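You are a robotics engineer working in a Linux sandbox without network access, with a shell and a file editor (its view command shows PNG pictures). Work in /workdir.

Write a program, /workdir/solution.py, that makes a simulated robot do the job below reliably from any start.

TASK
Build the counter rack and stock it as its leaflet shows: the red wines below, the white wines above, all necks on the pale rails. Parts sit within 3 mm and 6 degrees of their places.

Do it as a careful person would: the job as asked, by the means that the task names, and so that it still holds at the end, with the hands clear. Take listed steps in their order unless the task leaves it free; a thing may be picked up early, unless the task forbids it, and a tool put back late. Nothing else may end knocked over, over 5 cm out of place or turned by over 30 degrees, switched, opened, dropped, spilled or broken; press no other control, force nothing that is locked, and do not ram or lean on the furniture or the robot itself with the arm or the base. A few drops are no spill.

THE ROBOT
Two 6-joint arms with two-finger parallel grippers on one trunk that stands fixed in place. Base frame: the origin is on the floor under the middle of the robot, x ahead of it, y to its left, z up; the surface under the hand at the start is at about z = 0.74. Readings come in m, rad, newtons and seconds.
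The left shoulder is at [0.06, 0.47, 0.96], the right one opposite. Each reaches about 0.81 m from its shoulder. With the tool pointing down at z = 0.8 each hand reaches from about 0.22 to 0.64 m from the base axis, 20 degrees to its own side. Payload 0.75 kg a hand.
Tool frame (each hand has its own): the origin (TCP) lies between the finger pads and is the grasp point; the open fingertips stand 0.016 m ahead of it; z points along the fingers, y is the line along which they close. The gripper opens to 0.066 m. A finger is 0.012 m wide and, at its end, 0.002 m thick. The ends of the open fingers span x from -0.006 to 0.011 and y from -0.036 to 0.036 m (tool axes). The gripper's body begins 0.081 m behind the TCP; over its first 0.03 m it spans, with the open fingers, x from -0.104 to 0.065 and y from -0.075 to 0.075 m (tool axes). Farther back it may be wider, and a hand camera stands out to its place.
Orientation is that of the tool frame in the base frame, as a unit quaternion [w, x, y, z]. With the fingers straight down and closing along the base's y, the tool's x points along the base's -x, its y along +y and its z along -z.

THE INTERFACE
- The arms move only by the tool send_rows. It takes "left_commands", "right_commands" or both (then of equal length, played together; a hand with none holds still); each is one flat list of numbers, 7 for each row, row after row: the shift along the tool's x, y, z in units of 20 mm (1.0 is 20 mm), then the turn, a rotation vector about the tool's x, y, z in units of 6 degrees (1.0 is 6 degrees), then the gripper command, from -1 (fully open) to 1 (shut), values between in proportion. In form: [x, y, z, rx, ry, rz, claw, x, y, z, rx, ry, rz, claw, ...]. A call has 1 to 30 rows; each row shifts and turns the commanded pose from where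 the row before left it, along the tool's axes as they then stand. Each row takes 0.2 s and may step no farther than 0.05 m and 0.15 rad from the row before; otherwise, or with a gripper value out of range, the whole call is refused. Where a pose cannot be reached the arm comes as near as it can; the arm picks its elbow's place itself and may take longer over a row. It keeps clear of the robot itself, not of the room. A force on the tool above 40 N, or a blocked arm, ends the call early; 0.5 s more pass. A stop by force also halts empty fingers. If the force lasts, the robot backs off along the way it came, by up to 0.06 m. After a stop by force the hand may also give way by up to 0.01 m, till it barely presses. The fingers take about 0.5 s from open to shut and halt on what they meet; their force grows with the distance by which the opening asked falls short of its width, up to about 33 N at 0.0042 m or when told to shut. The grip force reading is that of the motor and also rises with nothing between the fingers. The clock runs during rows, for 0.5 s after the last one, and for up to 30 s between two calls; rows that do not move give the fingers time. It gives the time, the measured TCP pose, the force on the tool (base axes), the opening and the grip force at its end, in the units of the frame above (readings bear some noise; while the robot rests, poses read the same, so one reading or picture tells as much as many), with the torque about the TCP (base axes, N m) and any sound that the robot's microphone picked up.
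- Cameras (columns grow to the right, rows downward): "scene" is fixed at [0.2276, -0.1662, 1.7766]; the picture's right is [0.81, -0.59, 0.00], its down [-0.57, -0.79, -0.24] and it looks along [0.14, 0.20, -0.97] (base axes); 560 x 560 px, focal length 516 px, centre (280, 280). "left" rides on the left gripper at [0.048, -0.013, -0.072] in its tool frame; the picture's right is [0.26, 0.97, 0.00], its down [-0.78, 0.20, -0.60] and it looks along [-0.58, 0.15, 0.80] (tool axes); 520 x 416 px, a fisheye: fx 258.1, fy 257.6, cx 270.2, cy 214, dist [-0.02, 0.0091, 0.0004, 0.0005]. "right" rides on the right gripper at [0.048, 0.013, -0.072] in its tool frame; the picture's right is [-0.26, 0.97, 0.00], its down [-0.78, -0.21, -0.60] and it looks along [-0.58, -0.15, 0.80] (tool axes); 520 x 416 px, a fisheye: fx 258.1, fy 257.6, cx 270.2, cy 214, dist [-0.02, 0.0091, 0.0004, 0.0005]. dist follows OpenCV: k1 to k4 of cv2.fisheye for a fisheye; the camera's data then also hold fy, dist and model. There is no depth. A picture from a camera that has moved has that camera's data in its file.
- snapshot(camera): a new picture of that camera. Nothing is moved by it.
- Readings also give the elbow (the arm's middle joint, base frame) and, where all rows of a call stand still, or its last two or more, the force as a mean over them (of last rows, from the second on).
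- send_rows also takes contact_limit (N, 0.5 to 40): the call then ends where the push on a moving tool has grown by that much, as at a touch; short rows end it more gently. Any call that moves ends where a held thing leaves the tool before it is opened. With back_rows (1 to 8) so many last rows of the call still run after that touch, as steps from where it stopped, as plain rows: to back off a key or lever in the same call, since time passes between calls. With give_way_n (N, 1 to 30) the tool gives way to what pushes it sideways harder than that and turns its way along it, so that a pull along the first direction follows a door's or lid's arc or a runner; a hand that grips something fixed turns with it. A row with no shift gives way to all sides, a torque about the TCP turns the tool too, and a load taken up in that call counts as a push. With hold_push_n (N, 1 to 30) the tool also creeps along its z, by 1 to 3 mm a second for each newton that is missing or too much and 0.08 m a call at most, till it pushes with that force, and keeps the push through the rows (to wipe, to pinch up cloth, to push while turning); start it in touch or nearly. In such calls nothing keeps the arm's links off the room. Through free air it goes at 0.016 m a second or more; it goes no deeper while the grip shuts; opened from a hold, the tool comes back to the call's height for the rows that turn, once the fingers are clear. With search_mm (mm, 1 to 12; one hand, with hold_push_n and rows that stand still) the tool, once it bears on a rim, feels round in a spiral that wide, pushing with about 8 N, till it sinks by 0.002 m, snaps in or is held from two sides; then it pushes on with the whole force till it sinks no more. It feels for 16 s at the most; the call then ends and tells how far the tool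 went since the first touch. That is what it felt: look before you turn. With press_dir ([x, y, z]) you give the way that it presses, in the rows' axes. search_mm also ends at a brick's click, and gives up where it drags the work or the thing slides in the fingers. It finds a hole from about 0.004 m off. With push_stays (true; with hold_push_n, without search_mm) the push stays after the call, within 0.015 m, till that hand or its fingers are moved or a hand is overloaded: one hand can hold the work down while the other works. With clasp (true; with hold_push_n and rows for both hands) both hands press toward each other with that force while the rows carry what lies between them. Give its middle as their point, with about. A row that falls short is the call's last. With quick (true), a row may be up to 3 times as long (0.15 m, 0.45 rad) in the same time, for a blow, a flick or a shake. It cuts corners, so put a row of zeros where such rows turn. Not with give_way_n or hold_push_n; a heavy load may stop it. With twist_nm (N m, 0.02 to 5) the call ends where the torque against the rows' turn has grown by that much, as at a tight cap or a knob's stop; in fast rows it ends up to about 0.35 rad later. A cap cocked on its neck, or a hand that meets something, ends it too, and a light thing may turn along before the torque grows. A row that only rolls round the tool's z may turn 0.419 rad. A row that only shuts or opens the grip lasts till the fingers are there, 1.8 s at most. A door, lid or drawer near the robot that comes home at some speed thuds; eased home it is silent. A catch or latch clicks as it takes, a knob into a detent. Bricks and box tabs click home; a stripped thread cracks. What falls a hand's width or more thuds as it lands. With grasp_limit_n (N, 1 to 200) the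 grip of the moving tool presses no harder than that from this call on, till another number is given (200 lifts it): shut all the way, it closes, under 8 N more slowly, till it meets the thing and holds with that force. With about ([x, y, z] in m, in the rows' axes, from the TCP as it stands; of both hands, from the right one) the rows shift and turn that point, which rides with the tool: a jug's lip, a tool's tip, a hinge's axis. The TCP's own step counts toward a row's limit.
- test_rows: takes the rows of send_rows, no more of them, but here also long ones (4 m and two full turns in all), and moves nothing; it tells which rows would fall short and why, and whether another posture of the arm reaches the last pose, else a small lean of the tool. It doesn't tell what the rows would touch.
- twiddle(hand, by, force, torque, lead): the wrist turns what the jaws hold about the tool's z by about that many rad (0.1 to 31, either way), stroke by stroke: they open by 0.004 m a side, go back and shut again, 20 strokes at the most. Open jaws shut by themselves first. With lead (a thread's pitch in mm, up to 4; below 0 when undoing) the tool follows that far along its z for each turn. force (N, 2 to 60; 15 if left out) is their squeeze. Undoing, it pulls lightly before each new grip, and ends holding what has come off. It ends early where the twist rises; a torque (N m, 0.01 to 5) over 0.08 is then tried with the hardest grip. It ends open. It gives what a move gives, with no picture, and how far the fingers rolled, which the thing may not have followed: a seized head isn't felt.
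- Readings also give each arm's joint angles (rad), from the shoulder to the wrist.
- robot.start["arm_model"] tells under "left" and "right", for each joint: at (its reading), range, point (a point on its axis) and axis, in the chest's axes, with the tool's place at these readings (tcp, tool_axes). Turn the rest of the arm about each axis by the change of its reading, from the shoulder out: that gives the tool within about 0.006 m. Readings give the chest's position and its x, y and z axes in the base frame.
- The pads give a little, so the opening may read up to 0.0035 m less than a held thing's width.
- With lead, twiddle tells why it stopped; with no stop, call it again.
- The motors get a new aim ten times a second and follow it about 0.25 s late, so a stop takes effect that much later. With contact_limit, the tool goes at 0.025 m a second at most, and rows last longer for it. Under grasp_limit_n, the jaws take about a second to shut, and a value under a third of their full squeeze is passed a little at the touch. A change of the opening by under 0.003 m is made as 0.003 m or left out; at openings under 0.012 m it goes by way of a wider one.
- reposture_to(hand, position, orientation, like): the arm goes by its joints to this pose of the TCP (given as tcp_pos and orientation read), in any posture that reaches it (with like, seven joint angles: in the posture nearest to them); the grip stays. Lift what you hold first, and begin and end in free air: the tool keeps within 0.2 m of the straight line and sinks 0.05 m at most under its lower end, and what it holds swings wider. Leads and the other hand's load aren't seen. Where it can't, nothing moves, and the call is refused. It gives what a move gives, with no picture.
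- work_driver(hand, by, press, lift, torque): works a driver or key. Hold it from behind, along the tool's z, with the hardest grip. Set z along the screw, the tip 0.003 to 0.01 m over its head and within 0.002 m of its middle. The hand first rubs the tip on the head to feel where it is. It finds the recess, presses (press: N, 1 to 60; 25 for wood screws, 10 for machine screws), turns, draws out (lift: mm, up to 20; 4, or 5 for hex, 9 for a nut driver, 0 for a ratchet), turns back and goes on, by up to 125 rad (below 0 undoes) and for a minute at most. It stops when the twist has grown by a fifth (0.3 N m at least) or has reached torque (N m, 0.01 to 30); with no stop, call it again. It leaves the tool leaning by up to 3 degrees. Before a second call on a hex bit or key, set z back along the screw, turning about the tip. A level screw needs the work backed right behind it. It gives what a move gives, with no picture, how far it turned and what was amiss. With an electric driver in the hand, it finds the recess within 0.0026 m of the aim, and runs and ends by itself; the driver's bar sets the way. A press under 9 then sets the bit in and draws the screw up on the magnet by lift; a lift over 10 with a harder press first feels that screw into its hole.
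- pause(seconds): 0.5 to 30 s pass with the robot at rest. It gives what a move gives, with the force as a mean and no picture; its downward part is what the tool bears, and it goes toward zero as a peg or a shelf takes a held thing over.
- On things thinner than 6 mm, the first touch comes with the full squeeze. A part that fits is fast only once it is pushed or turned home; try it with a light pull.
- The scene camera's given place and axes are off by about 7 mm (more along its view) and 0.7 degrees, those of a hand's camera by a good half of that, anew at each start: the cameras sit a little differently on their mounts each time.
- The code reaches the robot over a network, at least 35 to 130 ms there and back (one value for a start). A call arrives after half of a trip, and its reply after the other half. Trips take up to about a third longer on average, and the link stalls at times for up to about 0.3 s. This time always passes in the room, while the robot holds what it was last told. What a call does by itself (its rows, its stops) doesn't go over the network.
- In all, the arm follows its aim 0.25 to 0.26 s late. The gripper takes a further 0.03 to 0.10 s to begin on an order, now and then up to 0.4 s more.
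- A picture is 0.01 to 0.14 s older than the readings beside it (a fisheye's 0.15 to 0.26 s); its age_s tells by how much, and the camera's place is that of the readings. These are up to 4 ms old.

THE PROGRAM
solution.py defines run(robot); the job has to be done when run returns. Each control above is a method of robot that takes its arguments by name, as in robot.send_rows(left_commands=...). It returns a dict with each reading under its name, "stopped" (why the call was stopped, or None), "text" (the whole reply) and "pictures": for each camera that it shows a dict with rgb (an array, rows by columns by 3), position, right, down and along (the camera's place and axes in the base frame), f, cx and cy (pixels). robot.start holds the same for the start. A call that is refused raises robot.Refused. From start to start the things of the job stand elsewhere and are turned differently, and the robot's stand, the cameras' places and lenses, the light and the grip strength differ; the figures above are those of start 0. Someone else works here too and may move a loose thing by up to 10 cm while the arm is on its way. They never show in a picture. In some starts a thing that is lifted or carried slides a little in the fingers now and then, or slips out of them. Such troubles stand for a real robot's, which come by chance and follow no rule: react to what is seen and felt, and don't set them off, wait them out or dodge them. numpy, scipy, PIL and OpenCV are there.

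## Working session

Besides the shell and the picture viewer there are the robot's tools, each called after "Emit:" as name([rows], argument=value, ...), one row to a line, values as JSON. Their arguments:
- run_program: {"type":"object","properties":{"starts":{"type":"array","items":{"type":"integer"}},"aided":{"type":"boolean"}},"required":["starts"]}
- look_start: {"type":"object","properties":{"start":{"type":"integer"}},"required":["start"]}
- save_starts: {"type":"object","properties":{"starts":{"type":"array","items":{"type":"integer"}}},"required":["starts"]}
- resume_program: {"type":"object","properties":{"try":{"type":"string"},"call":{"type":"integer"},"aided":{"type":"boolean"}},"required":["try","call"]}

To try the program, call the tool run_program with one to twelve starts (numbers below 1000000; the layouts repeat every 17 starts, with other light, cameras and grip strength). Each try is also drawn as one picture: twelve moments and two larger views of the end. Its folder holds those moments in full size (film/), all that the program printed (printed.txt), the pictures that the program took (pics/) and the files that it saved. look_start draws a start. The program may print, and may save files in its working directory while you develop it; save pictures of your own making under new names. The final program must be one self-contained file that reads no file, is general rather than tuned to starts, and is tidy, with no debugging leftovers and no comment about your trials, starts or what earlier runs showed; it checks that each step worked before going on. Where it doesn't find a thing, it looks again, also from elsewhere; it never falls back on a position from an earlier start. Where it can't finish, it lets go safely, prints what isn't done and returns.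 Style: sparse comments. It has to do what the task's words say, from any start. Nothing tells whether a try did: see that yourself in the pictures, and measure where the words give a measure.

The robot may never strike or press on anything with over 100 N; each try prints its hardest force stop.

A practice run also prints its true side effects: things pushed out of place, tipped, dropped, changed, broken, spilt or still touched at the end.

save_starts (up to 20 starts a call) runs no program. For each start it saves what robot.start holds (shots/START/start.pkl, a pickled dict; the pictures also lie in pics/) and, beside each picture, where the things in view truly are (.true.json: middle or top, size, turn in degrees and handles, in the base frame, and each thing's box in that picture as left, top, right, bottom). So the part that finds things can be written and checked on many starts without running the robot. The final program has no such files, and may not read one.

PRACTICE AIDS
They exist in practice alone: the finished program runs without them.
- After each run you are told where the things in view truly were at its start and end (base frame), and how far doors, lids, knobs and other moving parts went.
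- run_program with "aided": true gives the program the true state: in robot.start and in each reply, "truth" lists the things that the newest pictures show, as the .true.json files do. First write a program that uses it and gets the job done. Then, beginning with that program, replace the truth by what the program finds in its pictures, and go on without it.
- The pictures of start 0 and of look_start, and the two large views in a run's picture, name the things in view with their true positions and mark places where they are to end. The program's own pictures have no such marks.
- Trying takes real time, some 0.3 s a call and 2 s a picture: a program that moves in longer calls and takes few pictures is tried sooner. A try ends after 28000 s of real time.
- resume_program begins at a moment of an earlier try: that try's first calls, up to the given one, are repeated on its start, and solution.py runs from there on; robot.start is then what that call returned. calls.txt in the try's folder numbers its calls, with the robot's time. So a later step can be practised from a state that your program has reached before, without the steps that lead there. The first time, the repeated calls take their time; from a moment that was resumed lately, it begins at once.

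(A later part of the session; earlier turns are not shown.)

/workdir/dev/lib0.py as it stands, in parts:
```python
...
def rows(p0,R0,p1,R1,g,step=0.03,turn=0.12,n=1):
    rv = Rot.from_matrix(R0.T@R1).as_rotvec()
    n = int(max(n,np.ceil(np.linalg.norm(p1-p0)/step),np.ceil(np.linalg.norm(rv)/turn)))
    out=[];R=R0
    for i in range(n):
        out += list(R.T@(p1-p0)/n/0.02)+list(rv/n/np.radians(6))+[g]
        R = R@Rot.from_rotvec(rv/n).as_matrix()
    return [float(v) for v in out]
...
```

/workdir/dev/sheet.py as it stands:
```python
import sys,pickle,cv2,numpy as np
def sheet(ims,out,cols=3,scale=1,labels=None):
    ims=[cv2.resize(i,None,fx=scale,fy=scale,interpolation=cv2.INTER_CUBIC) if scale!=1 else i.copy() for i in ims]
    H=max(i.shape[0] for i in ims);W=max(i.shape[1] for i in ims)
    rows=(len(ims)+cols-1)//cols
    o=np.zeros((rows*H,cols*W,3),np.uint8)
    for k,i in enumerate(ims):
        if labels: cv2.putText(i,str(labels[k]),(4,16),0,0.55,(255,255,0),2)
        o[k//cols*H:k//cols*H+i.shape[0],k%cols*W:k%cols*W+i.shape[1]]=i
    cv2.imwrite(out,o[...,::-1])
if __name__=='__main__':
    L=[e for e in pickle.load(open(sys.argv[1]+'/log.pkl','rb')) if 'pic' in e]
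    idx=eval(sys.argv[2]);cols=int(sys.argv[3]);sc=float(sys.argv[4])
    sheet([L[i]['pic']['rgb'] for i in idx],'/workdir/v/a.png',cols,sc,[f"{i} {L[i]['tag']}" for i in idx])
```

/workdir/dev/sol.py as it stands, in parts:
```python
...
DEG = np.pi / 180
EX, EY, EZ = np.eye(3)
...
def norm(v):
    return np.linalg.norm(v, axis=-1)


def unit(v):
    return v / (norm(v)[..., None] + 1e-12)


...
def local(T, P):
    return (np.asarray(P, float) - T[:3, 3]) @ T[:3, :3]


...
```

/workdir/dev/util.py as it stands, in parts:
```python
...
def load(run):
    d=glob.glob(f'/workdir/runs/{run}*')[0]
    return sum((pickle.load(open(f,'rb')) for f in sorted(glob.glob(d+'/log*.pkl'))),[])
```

View /workdir/v/a.png

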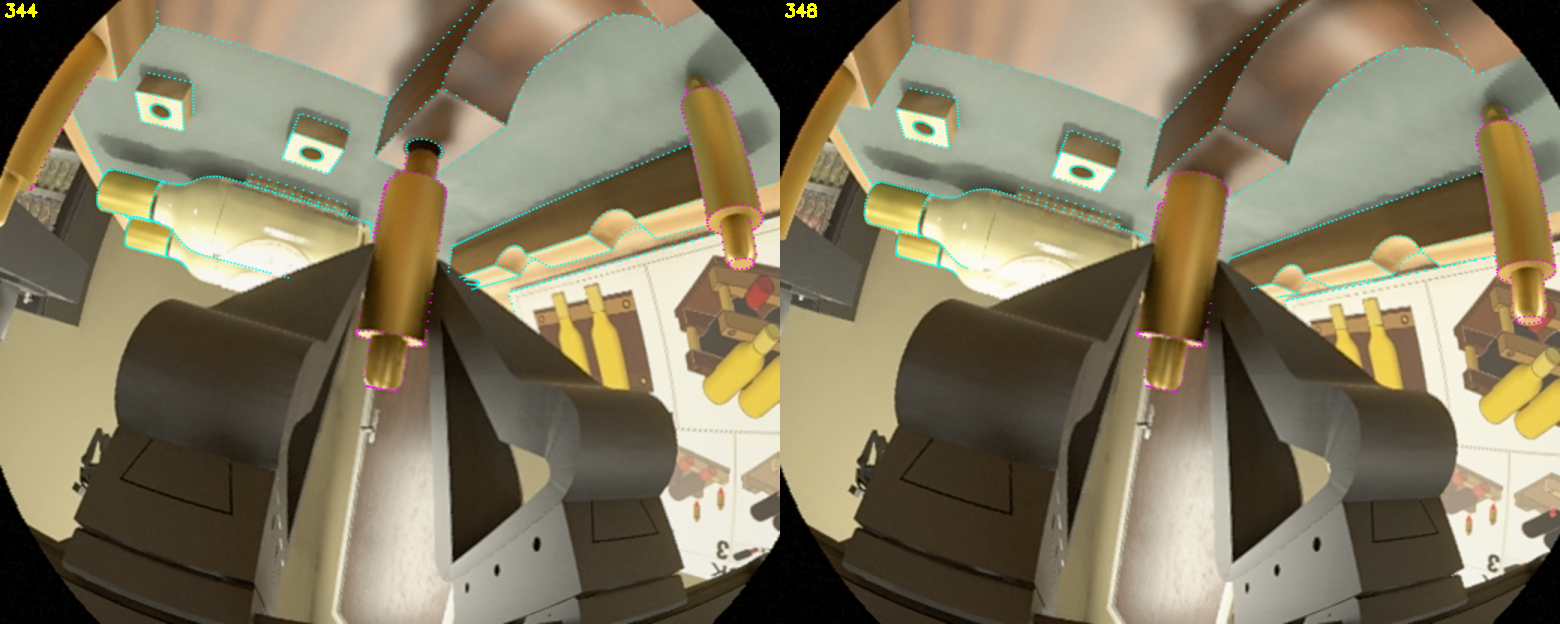

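```bash
cd /workdir/dev && cat > t50.py <<'E'
from util import *
np.set_printoptions(precision=2,suppress=True)
keep=[]
for run in ['026_start47','026_start45','026_start22','026_start37','026_start0','026_start1','026_start36']:
    L=load(run);rows=[]
    for i,e in enumerate(L):
        if not e['held'] or not e['marks']: continue
        P=e['things'][-1][1];B=[T for k,T in e['things'] if k=='base'][0]
        b=[t for t in e['truth'] if 'base' in t['name']]
        if not b or abs(P[2,2])<0.9: continue
        near=min([t for t in e['truth'] if 'post' in t['name']],key=lambda t:norm(np.array(t['centre'])-P[:3,3]))
        err=local(B,P[:3,3])-(np.array(near['centre'])-np.array(b[0]['centre'])+0.02*EZ)
        if norm(err)>0.006 or local(B,P[:3,3])[2]>0.09 or norm(local(B,P[:3,3])[:2])>0.11: continue
        h=unit((e['T'][:3,3]-P[:3,3])*(1,1,0));ray=unit(e['T'][:3,3]-P[:3,3])
        ax=P[:3,2]*np.sign(P[2,2]);tl=min(near['tilt'],180-near['tilt'])
        rows.append([np.degrees(np.arcsin(ray[2])),err@h*1e3,err@np.cross(EZ,h)*1e3,err[2]*1e3,ax@h/DEG,tl])
        if i%4==0 or tl==0 and i%2==0: e['true_local']=np.array(near['centre'])-np.array(b[0]['centre'])+0.02*EZ;e['tl']=tl;e['run']=run;keep.append(e)
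    R=np.array(rows)
    for lo,hi in((-30,25),(25,45),(45,90)):
        m=(R[:,0]>lo)&(R[:,0]<=hi)
        if m.sum()>3: print(run,(lo,hi),m.sum(),'toward/side/up',R[m,1:4].mean(0),R[m,1:4].std(0),'pitch at true 0: %.2f'%R[m&(R[:,5]==0),4].mean())
pickle.dump(keep[::2],open('/tmp/held.pkl','wb'));print(len(keep))
E
python3 t50.py 2>/dev/null
```

```text
026_start47 (-30, 25) 37 toward/side/up [ 1.4  -1.63  0.82] [0.38 0.27 0.49] pitch at true 0: 1.04
026_start47 (25, 45) 121 toward/side/up [1.4  0.24 0.94] [0.92 0.71 0.42] pitch at true 0: 0.06
026_start47 (45, 90) 75 toward/side/up [0.81 0.19 0.99] [0.98 0.9  0.58] pitch at true 0: -0.17
026_start45 (-30, 25) 12 toward/side/up [0.24 0.34 0.53] [0.39 0.36 0.37] pitch at true 0: -0.74
026_start45 (25, 45) 105 toward/side/up [ 0.32 -0.12  0.73] [0.65 0.62 0.62] pitch at true 0: 0.12
026_start45 (45, 90) 130 toward/side/up [ 0.34 -0.29  0.68] [0.76 0.66 0.65] pitch at true 0: -0.20
026_start22 (-30, 25) 15 toward/side/up [ 0.73 -0.47  0.56] [0.44 0.31 0.27] pitch at true 0: nan
026_start22 (45, 90) 285 toward/side/up [ 0.33 -0.11  0.91] [0.47 0.42 0.54] pitch at true 0: -0.19
026_start37 (25, 45) 149 toward/side/up [ 0.22 -0.14  0.76] [0.5  0.47 0.41] pitch at true 0: 0.11
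026_start37 (45, 90) 130 toward/side/up [ 0.38 -0.19  0.82] [0.43 0.42 0.5 ] pitch at true 0: -0.09
026_start0 (25, 45) 18 toward/side/up [-1.09 -1.76  0.88] [1.36 2.3  0.22] pitch at true 0: 0.40
026_start0 (45, 90) 6 toward/side/up [-0.    0.26  1.1 ] [0.24 0.35 0.23] pitch at true 0: nan
026_start1 (25, 45) 12 toward/side/up [ 0.48 -0.4   0.64] [0.25 0.32 0.26] pitch at true 0: 0.26
026_start1 (45, 90) 43 toward/side/up [0.57 0.25 0.82] [0.5  0.53 0.39] pitch at true 0: -0.05
026_start36 (25, 45) 13 toward/side/up [1.38 0.77 1.13] [0.4  0.85 0.33] pitch at true 0: nan
026_start36 (45, 90) 15 toward/side/up [ 0.64 -0.    0.89] [0.37 0.28 0.45] pitch at true 0: -0.41
376
```

```bash
cd /workdir && ls && ls dev dev/src && wc -l dev/src/* && cat dev/build.sh && cat dev/harness.py
```

```text
dev
pics
runs
shots
solution.py
start0
v
dev:
__pycache__
ba.py
bafinger.py
build.sh
cam.py
e1.py
e2.py
ed.py
exp1.py
exp2.py
exp3.py
harness.py
hist.py
k0.py
last_dev.py
lay
lib0.py
plot.py
sheet.py
show.py
sol.py
src
src_ctx3
src_ctx5
src_ctx6
t1.py
t10.py
t11.py
t12.py
t13.py
t14.py
t15.py
t16.py
t17.py
t18.py
t19.py
t2.py
t20.py
t21.py
t22.py
t23.py
t24.py
t25.py
t26.py
t27.py
t28.py
t29.py
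t3.py
t30.py
t31.py
t32.py
t33.py
t34.py
t35.py
t36.py
t37.py
t4.py
t40.py
t41.py
t42.py
t43.py
t44.py
t45.py
t46.py
t47.py
t48.py
t49.py
t5.py
t50.py
t6.py
t7.py
t8.py
t9.py
util.py

dev/src:
10_geom.py
20_shapes.py
30_vision.py
40_arm.py
45_search.py
50_cell.py
60_plan.py
70_job.py
  121 dev/src/10_geom.py
  325 dev/src/20_shapes.py
  271 dev/src/30_vision.py
  334 dev/src/40_arm.py
  182 dev/src/45_search.py
  294 dev/src/50_cell.py
  148 dev/src/60_plan.py
  390 dev/src/70_job.py
 2065 total
#!/bin/bash
# build.sh [dev|final]: dev/sol.py always; solution.py with or without the harness
cd /workdir; cat dev/src/*.py > dev/sol.py
[ "$1" = dev ] && cat dev/sol.py dev/harness.py > solution.py
[ "$1" = final ] && cp dev/sol.py solution.py
python -m pyflakes dev/sol.py 2>/dev/null; python -m py_compile dev/sol.py


# ======== DEV HARNESS ========
import pickle as _pickle, time as _time, traceback as _tb
_LOG, _OUT = [], []
_state = {"truth": None, "t": 0.0}
def _say(*a):
    _OUT.append("%6.1f " % _state["t"] + " ".join(str(x) for x in a))
def _f(v, k=1000, n=1):
    return "[" + " ".join("%.*f" % (n, x * k) for x in np.ravel(v)) + "]"
class _Robot:
    def __init__(self, robot):
        self._r, self.start, self.Refused = robot, robot.start, robot.Refused
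        self.calls = 0
    def __getattr__(self, name):
        f = getattr(self._r, name)
        def call(**kw):
            if _state["t"] > 3500: raise RuntimeError("too long")
            r = f(**kw); self.calls += 1
            _state["t"] = r.get("t", _state["t"]); _state["reply"] = r; _state["calls"] = self.calls
            if name == "snapshot":
                _state["truth"] = r.get("truth"); _state["pic"] = r["pictures"][kw["camera"]]
            if r.get("stopped"): _say("STOPPED", r["stopped"])
            for line in str(r.get("text", "")).splitlines():
                if "sound" in line.lower() or "heard" in line.lower(): _say("TEXT", line)
            return r
        return call
def _wrap(cls, name, after=None, before=None):
    f = getattr(cls, name)
    def g(self, *a, **k):
        pre = before(self, *a, **k) if before else None
        r = f(self, *a, **k)
        if after: after(self, r, pre, *a, **k)
        return r
    setattr(cls, name, g)
def _snap_after(self, view, pre, camera):
    view.pic, view.truth, view.call = _state["pic"], _state["truth"], _state["calls"]
def _reg_before(self, arm, view, q, travel, *a, **k):
    return arm.calibration.predict(q, arm.load, travel)[0], {t: t.T for t in self.things(arm.held)}, arm.hold, _time.process_time()
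def _reg_after(self, marks, pre, arm, view, q, travel, focus=None, doubt=None):
    tool = view.T @ inv(arm.mount)
    things = self.things(arm.held) + [arm.held] * bool(arm.held)
    _LOG.append(dict(pic=view.pic, T=view.T, truth=view.truth, things=[(t.kind, t.T) for t in things], tool=tool, width=arm.width, q=q, arm=arm.name, held=bool(arm.held), predicted=pre[0], before=[(t.kind, T) for t, T in pre[1].items()], hold0=pre[2], mount=arm.mount, marks=marks and [marks[t] for t in things], focus=things.index(focus) if focus in things else None))
    if marks is None:
        return _say("look", len(_LOG) - 1, "FAILED")
    d = twist(pre[0], tool)
    s = "look %d c%d %s %.1fs d%s%s board %.2f base %.2f/%d" % (len(_LOG) - 1, view.call, arm.name[0], _time.process_time() - pre[3], _f(d[:3]), _f(d[3:], 1 / DEG), marks[self.board][0], *marks[self.base])
    if focus is not None and focus is not arm.held:
        s += " focus %.2f/%d moved%s" % (*marks[focus], _f(focus.p - pre[1][focus][:3, 3]))
    if arm.held:
        d = twist(pre[2], arm.hold)
        s += " held %.2f/%d slid%s%s" % (*marks[arm.held], _f(d[:3]), _f(d[3:], 1 / DEG))
    who = arm.held or focus
    tr = view.truth["things"] if isinstance(view.truth, dict) else view.truth
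    if who is not None and tr:
        c = lambda t: np.array(t["centre"])
        b = [t for t in tr if "base" in t["name"]]
        if b: _state["off"] = c(b[0]) - 0.02 * EZ - self.base.p
        if "off" in _state:
            near = min(tr, key=lambda t: norm(c(t) - who.p - _state["off"]))
            s += " err%s tilt %s" % (_f(who.p + _state["off"] - c(near)), near["tilt"])
    _say(s)
def _follow_after(self, r, pre, path, **k):
    reply = _state["reply"]
    _LOG2.append(dict(arm=self.name, aim=self.aim.copy(), q=self.q.copy(), goal=path[-1], before=pre[0], slack=pre[1], load=self.load, held=self.held and self.held.kind, force=reply[self.name + "_force"], free=k.get("free", True), n=len(path)))
    d = twist(self.chain.pose(path[-1]), self.chain.pose(self.q))
    _say("   follow", len(path), "miss", _f(d[:3]), _f(self.q - path[-1], n=0), "F", _f(reply[self.name + "_force"], 1, 0), "w %.1f" % (self.width * 1000))
_LOG2 = []
_wrap(Cell, "snapshot", _snap_after)
_wrap(Cell, "register", _reg_after, _reg_before)
_wrap(Arm, "follow", _follow_after, lambda self, *a, **k: (self.q.copy(), None))
_wrap(Arm, "grip", lambda self, r, pre, o, **k: _say("grip %.1f -> %.1f" % (o * 1000, self.width * 1000)))
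_wrap(Arm, "settle", lambda self, r, pre, T, *a, **k: _say("  settled", _f(apply(self.T, PAD) - apply(T, PAD))))
_wrap(Descent, "look", lambda self, r, pre, *a: _say("  OFF", _f(self.off), "miss %.1f" % self.miss, "turn %.1f" % (off_place(self.part, self.end)[1] / DEG), "aside", _f(self.aside[:2])))
_wrap(Descent, "step", None, lambda self, h, p=0: _say("  STEP %.1f push %.1f" % (h * 1000, p)))
_wrap(Descent, "line_up", None, lambda self, h: _say("  LINE UP"))
_wrap(Descent, "sink", lambda self, r, pre, g: _say("  RESTED lean", _f(self.lean[:2])) or _say("  SUNK %.1f" % (self.height * 1000)), lambda self, h: _say("  SINK"))
_wrap(Search, "relocate", lambda self, r, pre, t: _say("RELOCATED", _f(t.p - pre)), lambda self, t: t.p.copy())
_wrap(Search, "in_rack", lambda self, r, pre, t: r > 0.25 and _say("in rack", t.kind, "%.2f" % r))
_wrap(Cell, "survey", lambda self, r, pre: _say("SURVEY", len(self.parts), " ".join(t.kind[:2] + _f(t.p, n=0) for t in self.parts)))
_wrap(Job, "take", None, lambda self, m, giver=None: _say("TAKE", m.part.kind, m.arm.name, "cost %.1f" % m.cost, _f(m.part.p, 1, 3), "->", _f(m.end[:3, 3], 1, 3), "grip", _f(m.grip[:3, 3], n=0), "tool z", _f((m.part.T @ m.approach)[:3, 2], 1, 2), "x", _f((m.part.T @ m.approach)[:3, 0], 1, 2), "giver" * bool(giver)))
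_wrap(Job, "put", None, lambda self, m, slot=None: _say("PUT", "slot" if slot else "aside", "cost %.1f" % m.cost, _f(m.end[:3, 3], 1, 3), "tool z", _f((m.end @ m.grip)[:3, 2], 1, 2)))
def _judge_before(self, part, *a):
    near = min([s for s in SLOTS if s.kind == part.kind], key=lambda s: norm(self.cell.place(s)[:3, 3] - part.p))
    return off_place(part, self.cell.place(near))
_wrap(Job, "judge", lambda self, r, pre, part, *a: norm(pre[0]) < 0.03 and _say("JUDGE", part.kind, _f(pre[0]), "%.1f deg" % (pre[1] / DEG), "seated" if part.seat else "NOT SEATED"), _judge_before)
_wrap(Job, "free_hands", None, lambda self: _say("FREE HANDS"))
_init = Trouble.__init__
def _trouble(self, *a):
    _say("TROUBLE", *a); _init(self, *a)
Trouble.__init__ = _trouble
_run = run
def run(robot):
    t0 = _time.time()
    try:
        _run(_Robot(robot))
    except Exception:
        _say(_tb.format_exc()); print(_tb.format_exc()[-300:])
    print("sim %.0f s, real %.0f s, looks %d, troubles %d" % (_state["t"], _time.time() - t0, len(_LOG), sum("TROUBLE" in l for l in _OUT)))
    open("trace.txt", "w").write("\n".join(_OUT) + "\n")
    [_pickle.dump(_LOG[i:i + 50], open("log%02d.pkl" % (i // 50), "wb")) for i in range(0, len(_LOG), 50)]; _pickle.dump(_LOG2, open("moves.pkl", "wb"))
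```

```bash
cd /workdir && cat dev/src/10_geom.py dev/src/20_shapes.py
```

```text
"""Builds the counter rack and stocks it: red wines, posts, upper rails, white wines."""
import itertools

import cv2
import numpy as np
from scipy.spatial.transform import Rotation

MM = 0.001
DEG = np.pi / 180
EX, EY, EZ = np.eye(3)


# ---------------------------------------------------------------- geometry

def rx(a):
    c, s = np.cos(a), np.sin(a)
    return np.array([[1, 0, 0], [0, c, -s], [0, s, c]])


def ry(a):
    c, s = np.cos(a), np.sin(a)
    return np.array([[c, 0, s], [0, 1, 0], [-s, 0, c]])


def rz(a):
    c, s = np.cos(a), np.sin(a)
    return np.array([[c, -s, 0], [s, c, 0], [0, 0, 1]])


def rot(vector):
    return cv2.Rodrigues(np.array(vector, float))[0]


def rotvec(R):
    return Rotation.from_matrix(R).as_rotvec()


def norm(v):
    return np.linalg.norm(v, axis=-1)


def unit(v):
    return v / (norm(v)[..., None] + 1e-12)


def angle(a, b):
    return np.arccos(np.clip(unit(a) @ unit(b), -1, 1))


def swing(a, b):
    """The least turn that takes direction a to direction b."""
    return rot(unit(np.cross(a, b)) * angle(a, b))


def frame(p=(0, 0, 0), R=np.eye(3)):
    T = np.eye(4)
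    T[:3, :3], T[:3, 3] = R, p
    return T


def frames(places, turns):
    """Every turn at every place."""
    T = np.tile(np.eye(4), (len(turns), len(places), 1, 1))
    T[..., :3, 3], T[..., :3, :3] = places, np.array(turns)[:, None]
    return T.reshape(-1, 4, 4)


def grid(*axes):
    return np.stack(np.meshgrid(*axes), -1).reshape(-1, len(axes))


def inv(T):
    return frame(-T[:3, :3].T @ T[:3, 3], T[:3, :3].T)


def apply(T, P):
    """Points of the frame T (or of each of several frames) in the room."""
    return np.asarray(P, float) @ T[..., :3, :3].swapaxes(-1, -2) + (T[:3, 3] if T.ndim == 2 else T[..., None, :3, 3])


def local(T, P):
    return (np.asarray(P, float) - T[:3, 3]) @ T[:3, :3]


def shifted(T, step):
    return frame(T[:3, 3] + step, T[:3, :3])


def twisted(T, d, pivot=None):
    """T shifted by d[:3] and turned by d[3:] about the pivot (its own origin if none)."""
    pivot = T[:3, 3] if pivot is None else pivot
    R = rot(d[3:])
    return frame(pivot + R @ (T[:3, 3] - pivot) + d[:3], R @ T[:3, :3])


def twist(A, B):
    """The shift and turn that take frame A to frame B."""
    return np.r_[B[:3, 3] - A[:3, 3], rotvec(B[:3, :3] @ A[:3, :3].T)]


def between(A, B, share):
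    return twisted(A, twist(A, B) * share)


def spread(shift_mm, turn_deg, R=np.eye(3)):
    """Square root of a pose covariance, given along the axes R."""
    S = np.zeros((6, 6))
    S[:3, :3] = R * (np.ones(3) * shift_mm * MM)
    S[3:, 3:] = R * (np.ones(3) * turn_deg * DEG)
    return S


def levered(S, lever):
    """The spread of a pose that lies by the lever away from where S holds."""
    return np.r_[S[:3] + np.cross(S[3:].T, lever).T, S[3:]]


def root(C):
    values, vectors = np.linalg.eigh(C)
    return vectors * np.sqrt(np.maximum(values, 0))


# ---------------------------------------------------------------- the parts

RAIL_HALF = np.array([11, 104, 14]) * MM
RAIL_X = 57.5 * MM
HOLE_Y, HOLE_R = 89 * MM, 5.65 * MM
NOTCH_Y = 36 * MM
PALE_NOTCH, DARK_NOTCH = (14.7 * MM, 19.7 * MM), (26.6 * MM, 20 * MM)  # radius, height of the centre
PLATE_HALF = np.array([75, 103.4, 6]) * MM
POST_R, POST_HALF = 8.9 * MM, 22.5 * MM
PIN_R, PIN_END = 4.95 * MM, 35.5 * MM
BOTTLE_R, BOTTLE_HALF, CAP_R, CAP_Z = 25.7 * MM, 93.6 * MM, 13.6 * MM, 52.4 * MM
GLASS = np.array([(-91, 25.7), (12, 25.7), (16, 25.35), (20, 24.5), (24, 22.85), (28, 20.7), (32, 17.8), (36, 15.35),
                  (40, 13.9), (44, 13.4), (52.4, 12.8)]) * MM  # height and radius
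BOARD_HALF = np.array([164.5, 384.8, 4.7]) * MM
BLOCK_HALF = np.array([12.8, 12.8, 5.9]) * MM
LEAFLET_HALF, LEAFLET_LEAN = np.array([153, 210, 1]) * MM, 60 * DEG
TABLE_Z, BOARD_Z, BASE_X = 0.74, 0.75, -40 * MM
RAILS, BOTTLES = ("pale", "dark"), ("white", "red")
PLATFORM = (0.2, 0.835)  # front and top of the robot's own stand
BLOCKS = grid([-90, -10], [-160, 160], [0]) * MM
CRADLES = grid([-44], [-333, -245, 245, 333], [0]) * MM
CHOCK_HALF, CHOCK_AT = np.array([35, 3.2, 2.5]) * MM, np.array([38.5, 19, 2.5]) * MM


def box_distance(P, half):
    q = np.abs(P) - half
    return norm(np.maximum(q, 0)) + np.minimum(q.max(-1), 0)


def rod_distance(P, radius, half):
    a, b = np.hypot(P[..., 0], P[..., 1]) - radius, np.abs(P[..., 2]) - half
    return np.hypot(np.maximum(a, 0), np.maximum(b, 0)) + np.minimum(np.maximum(a, b), 0)


def polyline(corners, step=3 * MM, dark=None):
    """Edge samples as rows of: point, step along the edge, direction to the darker side."""
    rows = []
    corners = np.asarray(corners, float)
    for a, b in zip(corners, corners[1:]):
        n = max(1, round(norm(b - a) / step + 0.017))
        P = a + (np.arange(n)[:, None] + 0.5) / n * (b - a)
        rows.append(np.c_[P, np.tile((b - a) / n, (n, 1)), np.tile(np.zeros(3) if dark is None else dark, (n, 1))])
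    return np.vstack(rows)


def ring(centre, radius, n=24, hole=False):
    a = (np.arange(n) + 0.5) * 2 * np.pi / n
    out = np.c_[np.cos(a), np.sin(a), 0 * a]
    return np.c_[centre + radius * out, np.cross(EZ, out) * 2 * np.pi * radius / n, -out * hole]


def rectangle(half, z, step=3 * MM):
    return polyline([(x * half[0], y * half[1], z) for x, y in ((1, 1), (1, -1), (-1, -1), (-1, 1), (1, 1))], step)


def moved(edges, step):
    return edges + np.r_[step, np.zeros(6)]


class Shape:
    half = None
    lines = np.zeros((0, 9))

    @property
    def skin(self):
        return self.lines[::2, :3]

    def distance(self, P):
        return box_distance(P, self.half)

    def edges(self, eye):
        return self.lines


class Box(Shape):
    def __init__(self, half, step=3 * MM, hole=False):
        self.half = np.asarray(half, float)
        self.lines = np.vstack([rectangle(half, half[2], step), rectangle(half, -half[2], step)]
                               + [ring(half[2] * EZ, HOLE_R, hole=True)] * hole)


class Rail(Shape):
    """Long along y, notches up."""

    def __init__(self, notch):
        self.half, self.notch = RAIL_HALF, notch
        (w, l, h), (r, zc) = RAIL_HALF, notch
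        a = np.linspace(-1, 1, 13) * np.arccos((zc - h) / r)
        arcs = [(y + r * np.sin(t), zc - r * np.cos(t)) for y in (-NOTCH_Y, NOTCH_Y) for t in a]
        outline = [(-l, -h), (-l, h)] + arcs + [(l, h), (l, -h), (-l, -h)]
        across = [(y, z) for y, z in outline[:-1] if abs(z) > h - 1e-6]
        self.lines = np.vstack([polyline([(x, y, z) for y, z in outline]) for x in (-w, w)]
                               + [polyline([(-w, y, z), (w, y, z)]) for y, z in across]
                               + [ring((0, y, z), HOLE_R, hole=True) for y in (-HOLE_Y, HOLE_Y) for z in (-h, h)])

    def distance(self, P):
        notch = self.notch[0] - np.hypot(np.abs(P[..., 1]) - NOTCH_Y, P[..., 2] - self.notch[1])
        return np.maximum(box_distance(P, self.half), notch)


class Turned(Shape):
    """A body of revolution about z, given by stretches of (z, radius)."""

    def __init__(self, stretches, rings):
        self.side = np.vstack([polyline([(r, 0, z) for z, r in s], 2.5 * MM) for s in stretches])
        self.lines = np.vstack([ring(z * EZ, r, n) for z, r, n in rings])

    @property
    def skin(self):
        return np.vstack([self.lines[:, :3]] + [self.side[::3, :3] @ rz(a) for a in np.arange(12) * np.pi / 6])

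    def edges(self, eye):
        r, z, dr, dz = self.side[:, [0, 2, 3, 5]].T
        cos = (r - dr / dz * (z - eye[2])) / (np.hypot(eye[0], eye[1]) + 1e-9)
        rows = [self.lines]
        for sign in (1, -1):
            a = np.arctan2(eye[1], eye[0]) + sign * np.arccos(np.clip(cos, -1, 1))
            c, s = np.cos(a), np.sin(a)
            step = np.c_[dr * c, dr * s, dz] * np.where(np.abs(cos) < 1, 1, 1e-3)[:, None]
            rows.append(np.c_[r * c, r * s, z, step, np.zeros((len(r), 3))])
        return np.vstack(rows)


class Post(Turned):
    def __init__(self):
        self.half = np.array([POST_R, POST_R, PIN_END])
        chamfer = 1 * MM
        super().__init__([[(-POST_HALF, POST_R), (POST_HALF, POST_R)]]
                         + [[(s * POST_HALF, PIN_R), (s * (PIN_END - chamfer), PIN_R)] for s in (-1, 1)],
                         [(s * POST_HALF, POST_R, 28) for s in (-1, 1)]
                         + [(s * PIN_END, PIN_R - chamfer, 16) for s in (-1, 1)])

    def distance(self, P):
        return np.minimum(rod_distance(P, POST_R, POST_HALF), rod_distance(P, PIN_R, PIN_END))


class Bottle(Turned):
    """Neck toward +z. Bright glass looks wider by its halo."""

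    def __init__(self, halo=0.0):
        self.half = np.array([BOTTLE_R, BOTTLE_R, BOTTLE_HALF])
        glass = GLASS + (0, halo)
        super().__init__([glass, [(CAP_Z, CAP_R), (BOTTLE_HALF - 1 * MM, CAP_R)]],
                         [(CAP_Z, CAP_R, 36), (BOTTLE_HALF, CAP_R - 0.8 * MM, 36), (*glass[0], 48),
                          (-BOTTLE_HALF, BOTTLE_R - 2.5 * MM, 48)])

    def distance(self, P):
        return rod_distance(P, np.interp(P[..., 2], *GLASS.T), BOTTLE_HALF)


class Group(Shape):
    def __init__(self, members):
        self.members = [(shape, np.array(at, float)) for shape, at in members]
        self.half = np.max([np.abs(at) + shape.half for shape, at in self.members], 0)
        self.lines = np.vstack([moved(shape.lines, at) for shape, at in self.members])

    def distance(self, P):
        d = self.members[0][0].distance(P - self.members[0][1])
        for shape, at in self.members[1:]:
            near = np.abs(P[..., 1] - at[1]) - shape.half[1] < d
            d[near] = np.minimum(d[near], shape.distance(P[near] - at))
        return d


class Board(Group):
    """Origin in the middle of its top."""

    def __init__(self):
        block, chock = Box(BLOCK_HALF, hole=True), Box(CHOCK_HALF, 6 * MM)
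        super().__init__([(Box(BOARD_HALF, 6 * MM), -BOARD_HALF[2] * EZ)]
                         + [(block, at + BLOCK_HALF[2] * EZ) for at in BLOCKS]
                         + [(chock, at + CHOCK_AT * (1, side, 1)) for at in CRADLES for side in (-1, 1)])


class Base(Group):
    """Origin in the middle of its underside, the dark rail toward +x."""

    def __init__(self):
        z = 2 * PLATE_HALF[2] + RAIL_HALF[2]
        super().__init__([(Box(PLATE_HALF), PLATE_HALF[2] * EZ),
                          (Rail(PALE_NOTCH), (-RAIL_X, 0, z)), (Rail(DARK_NOTCH), (RAIL_X, 0, z))])
        self.lines = self.lines[self.distance(self.lines[:, :3] + 0.5 * MM * EZ) > -0.3 * MM]


SHAPES = {"board": Board(), "base": Base(), "post": Post(), "pale": Rail(PALE_NOTCH), "dark": Rail(DARK_NOTCH),
          "red": Bottle(), "white": Bottle(0.4 * MM), "leaflet": Box(LEAFLET_HALF, 8 * MM)}


class Thing:
    def __init__(self, kind, T, shape=None):
        self.kind, self.T = kind, T
        self.shape = shape or SHAPES[kind]
        self.seat = None

    @property
    def p(self):
        return self.T[:3, 3]

    def distance(self, P):
        return self.shape.distance(local(self.T, P))

    @property
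    def axis(self):
        return self.T[:3, self.shape.half.argmax()]

    def spine(self, share):
        """Points along that share of its length."""
        return self.p + np.outer(np.linspace(-share, share, 9), self.axis * self.shape.half.max())

    def edges(self, eye):
        rows = self.shape.edges(local(self.T, eye))
        return moved((rows.reshape(-1, 3, 3) @ self.T[:3, :3].T).reshape(-1, 9), self.p)

    def hides(self, P, eye):
        """Which of the points it hides from the eye."""
        A = local(self.T, P)
        D = local(self.T, eye) - A
        length = norm(D)
        D = D / length[:, None] + 1e-9
        a, b = (-self.shape.half - A) / D, (self.shape.half - A) / D
        enter = np.maximum(np.minimum(a, b).max(1), 0)
        leave = np.minimum(np.maximum(a, b).min(1), length)
        hidden = leave > enter + 0.3 * MM
        if hidden.any():
            share = np.array([0.01, 0.04, 0.1, 0.18, 0.28, 0.39, 0.5, 0.61, 0.72, 0.83, 0.94])
            t = enter[hidden, None] + (leave - enter)[hidden, None] * share
            hidden[hidden] = self.shape.distance(A[hidden, None] + t[..., None] * D[hidden, None]).min(1) < -0.15 * MM
        return hidden


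# ---------------------------------------------------------------- the rack

PIN = PIN_END - POST_HALF
RAIL_TOP = 2 * (PLATE_HALF[2] + RAIL_HALF[2])
STOREY = 2 * (POST_HALF + RAIL_HALF[2])
BOTTLE_X, BOTTLE_Z = -1.7 * MM, 45.6 * MM
LYING = ry(np.pi / 2)
NECK_TO_PALE = rz(np.pi) @ LYING


class Slot:
    """A place in the rack, in the frame of its base."""

    def __init__(self, kind, p, R=np.eye(3)):
        self.kind, self.pose = kind, frame(p, R)


# The leaflet's steps.
STEPS = ([Slot("red", (BOTTLE_X, y, BOTTLE_Z), NECK_TO_PALE) for y in (-NOTCH_Y, NOTCH_Y)],
         [Slot("post", (x, y, RAIL_TOP + POST_HALF)) for x in (-RAIL_X, RAIL_X) for y in (-HOLE_Y, HOLE_Y)],
         [Slot(kind, (x, 0, RAIL_TOP + STOREY - RAIL_HALF[2])) for kind, x in zip(RAILS, (-RAIL_X, RAIL_X))],
         [Slot("white", (BOTTLE_X, y, BOTTLE_Z + STOREY), NECK_TO_PALE) for y in (-NOTCH_Y, NOTCH_Y)])
SLOTS = [slot for step in STEPS for slot in step]


# ---------------------------------------------------------------- the hand

TIP_Z, PAD_X = 15.75 * MM, 3.5 * MM
PAD = np.array([PAD_X, 0, 8 * MM])
FULL_WIDTH = 66 * MM
# Cuts through a finger: z, x from and to, y from and to (counted from the pad's end).
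FINGER = np.array([[-78, -22, 22, 7, 28], [-52, -26, 26, 6.8, 27], [-38, -20.4, 27, 5.5, 25], [-29, -17, 18, 4.6, 22],
                   [-12, -10.9, 14.4, 2.8, 14.5], [15.75, -0.75, 8.8, 0.1, 2.3]]).T * MM


def box_points(low, high, step):
    P = grid(*[np.linspace(a, b, int(np.ceil((b - a) / step)) + 1) for a, b in zip(low, high)])
    return P[(np.isclose(P, low) | np.isclose(P, high)).any(1)]


class FingerOutline(Shape):
    """The edges of the dark fingers that the hand's camera sees, in the tool's frame."""

    def __init__(self, width):
        self.half = np.zeros(3)
        lines = (([(8.95, 2.65, 15), (14.38, 14.51, -12)], -EX), ([(-1.01, 0.1, 15), (-21.02, 5.68, -40)], EX),
                 ([(7.95, 0.12, 15.75), (0, 0.12, 15.75)], -EZ))
        self.lines = np.vstack([polyline((np.array(ends) * MM + width / 2 * EY) * (1, side, 1), 1.5 * MM, dark)
                                for ends, dark in lines for side in (1, -1)])


class Fingers(Shape):
    """Both fingers, a little swollen, as they block the view."""

    def __init__(self, width):
        self.width = width
        self.half = np.array([29 * MM, width / 2 + 30 * MM, 80 * MM])

    def distance(self, P):
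        x, y, z = P[..., 0], np.abs(P[..., 1]) - self.width / 2, P[..., 2]
        x0, x1, y0, y1 = (np.interp(z, FINGER[0], row) for row in FINGER[1:])
        return np.max([x0 - x, x - x1, y0 - y, y - y1, z - TIP_Z], 0) - 1.1 * MM


def finger_points():
    cuts = []
    for z in TIP_Z - np.array([0, 4, 9, 15, 22, 30, 38, 46, 54, 62, 71, 81, 91]) * MM:
        x0, x1, y0, y1 = (np.interp(z, FINGER[0], row) for row in FINGER[1:])
        P = np.array(list(itertools.product(np.linspace(x0, x1, 5), np.linspace(y0, y1, 3), [z])))
        cuts.append(np.delete(P, [4, 7, 10], 0))
    return np.vstack(cuts)


FINGER_POINTS = finger_points()
BODY = np.array([((-22, -76, -110), (22, 76, -76)), ((-32, -30, -135), (36, 30, -79)), ((36, -26, -95), (67, 26, -67)),
                 ((-112, -26, -140), (-50, 26, -92)), ((-36, -36, -235), (36, 36, -135))]) * MM
BODY_POINTS = np.vstack([box_points(*box, step * MM) for box, step in zip(BODY, (13, 17, 11, 16, 24))])


class Hand(Fingers):
    """A whole hand, as it stands in the way of the other one."""

    def __init__(self, width):
        super().__init__(width)
        self.half = np.abs(BODY).max((0, 1))

    def distance(self, P):
        return np.min([super().distance(P)] + [box_distance(P - (low + high) / 2, (high - low) / 2) for low, high in BODY], 0)


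def hand_points(width):
    finger = FINGER_POINTS + width / 2 * EY
    return np.vstack([finger, finger * (1, -1, 1), BODY_POINTS])
```

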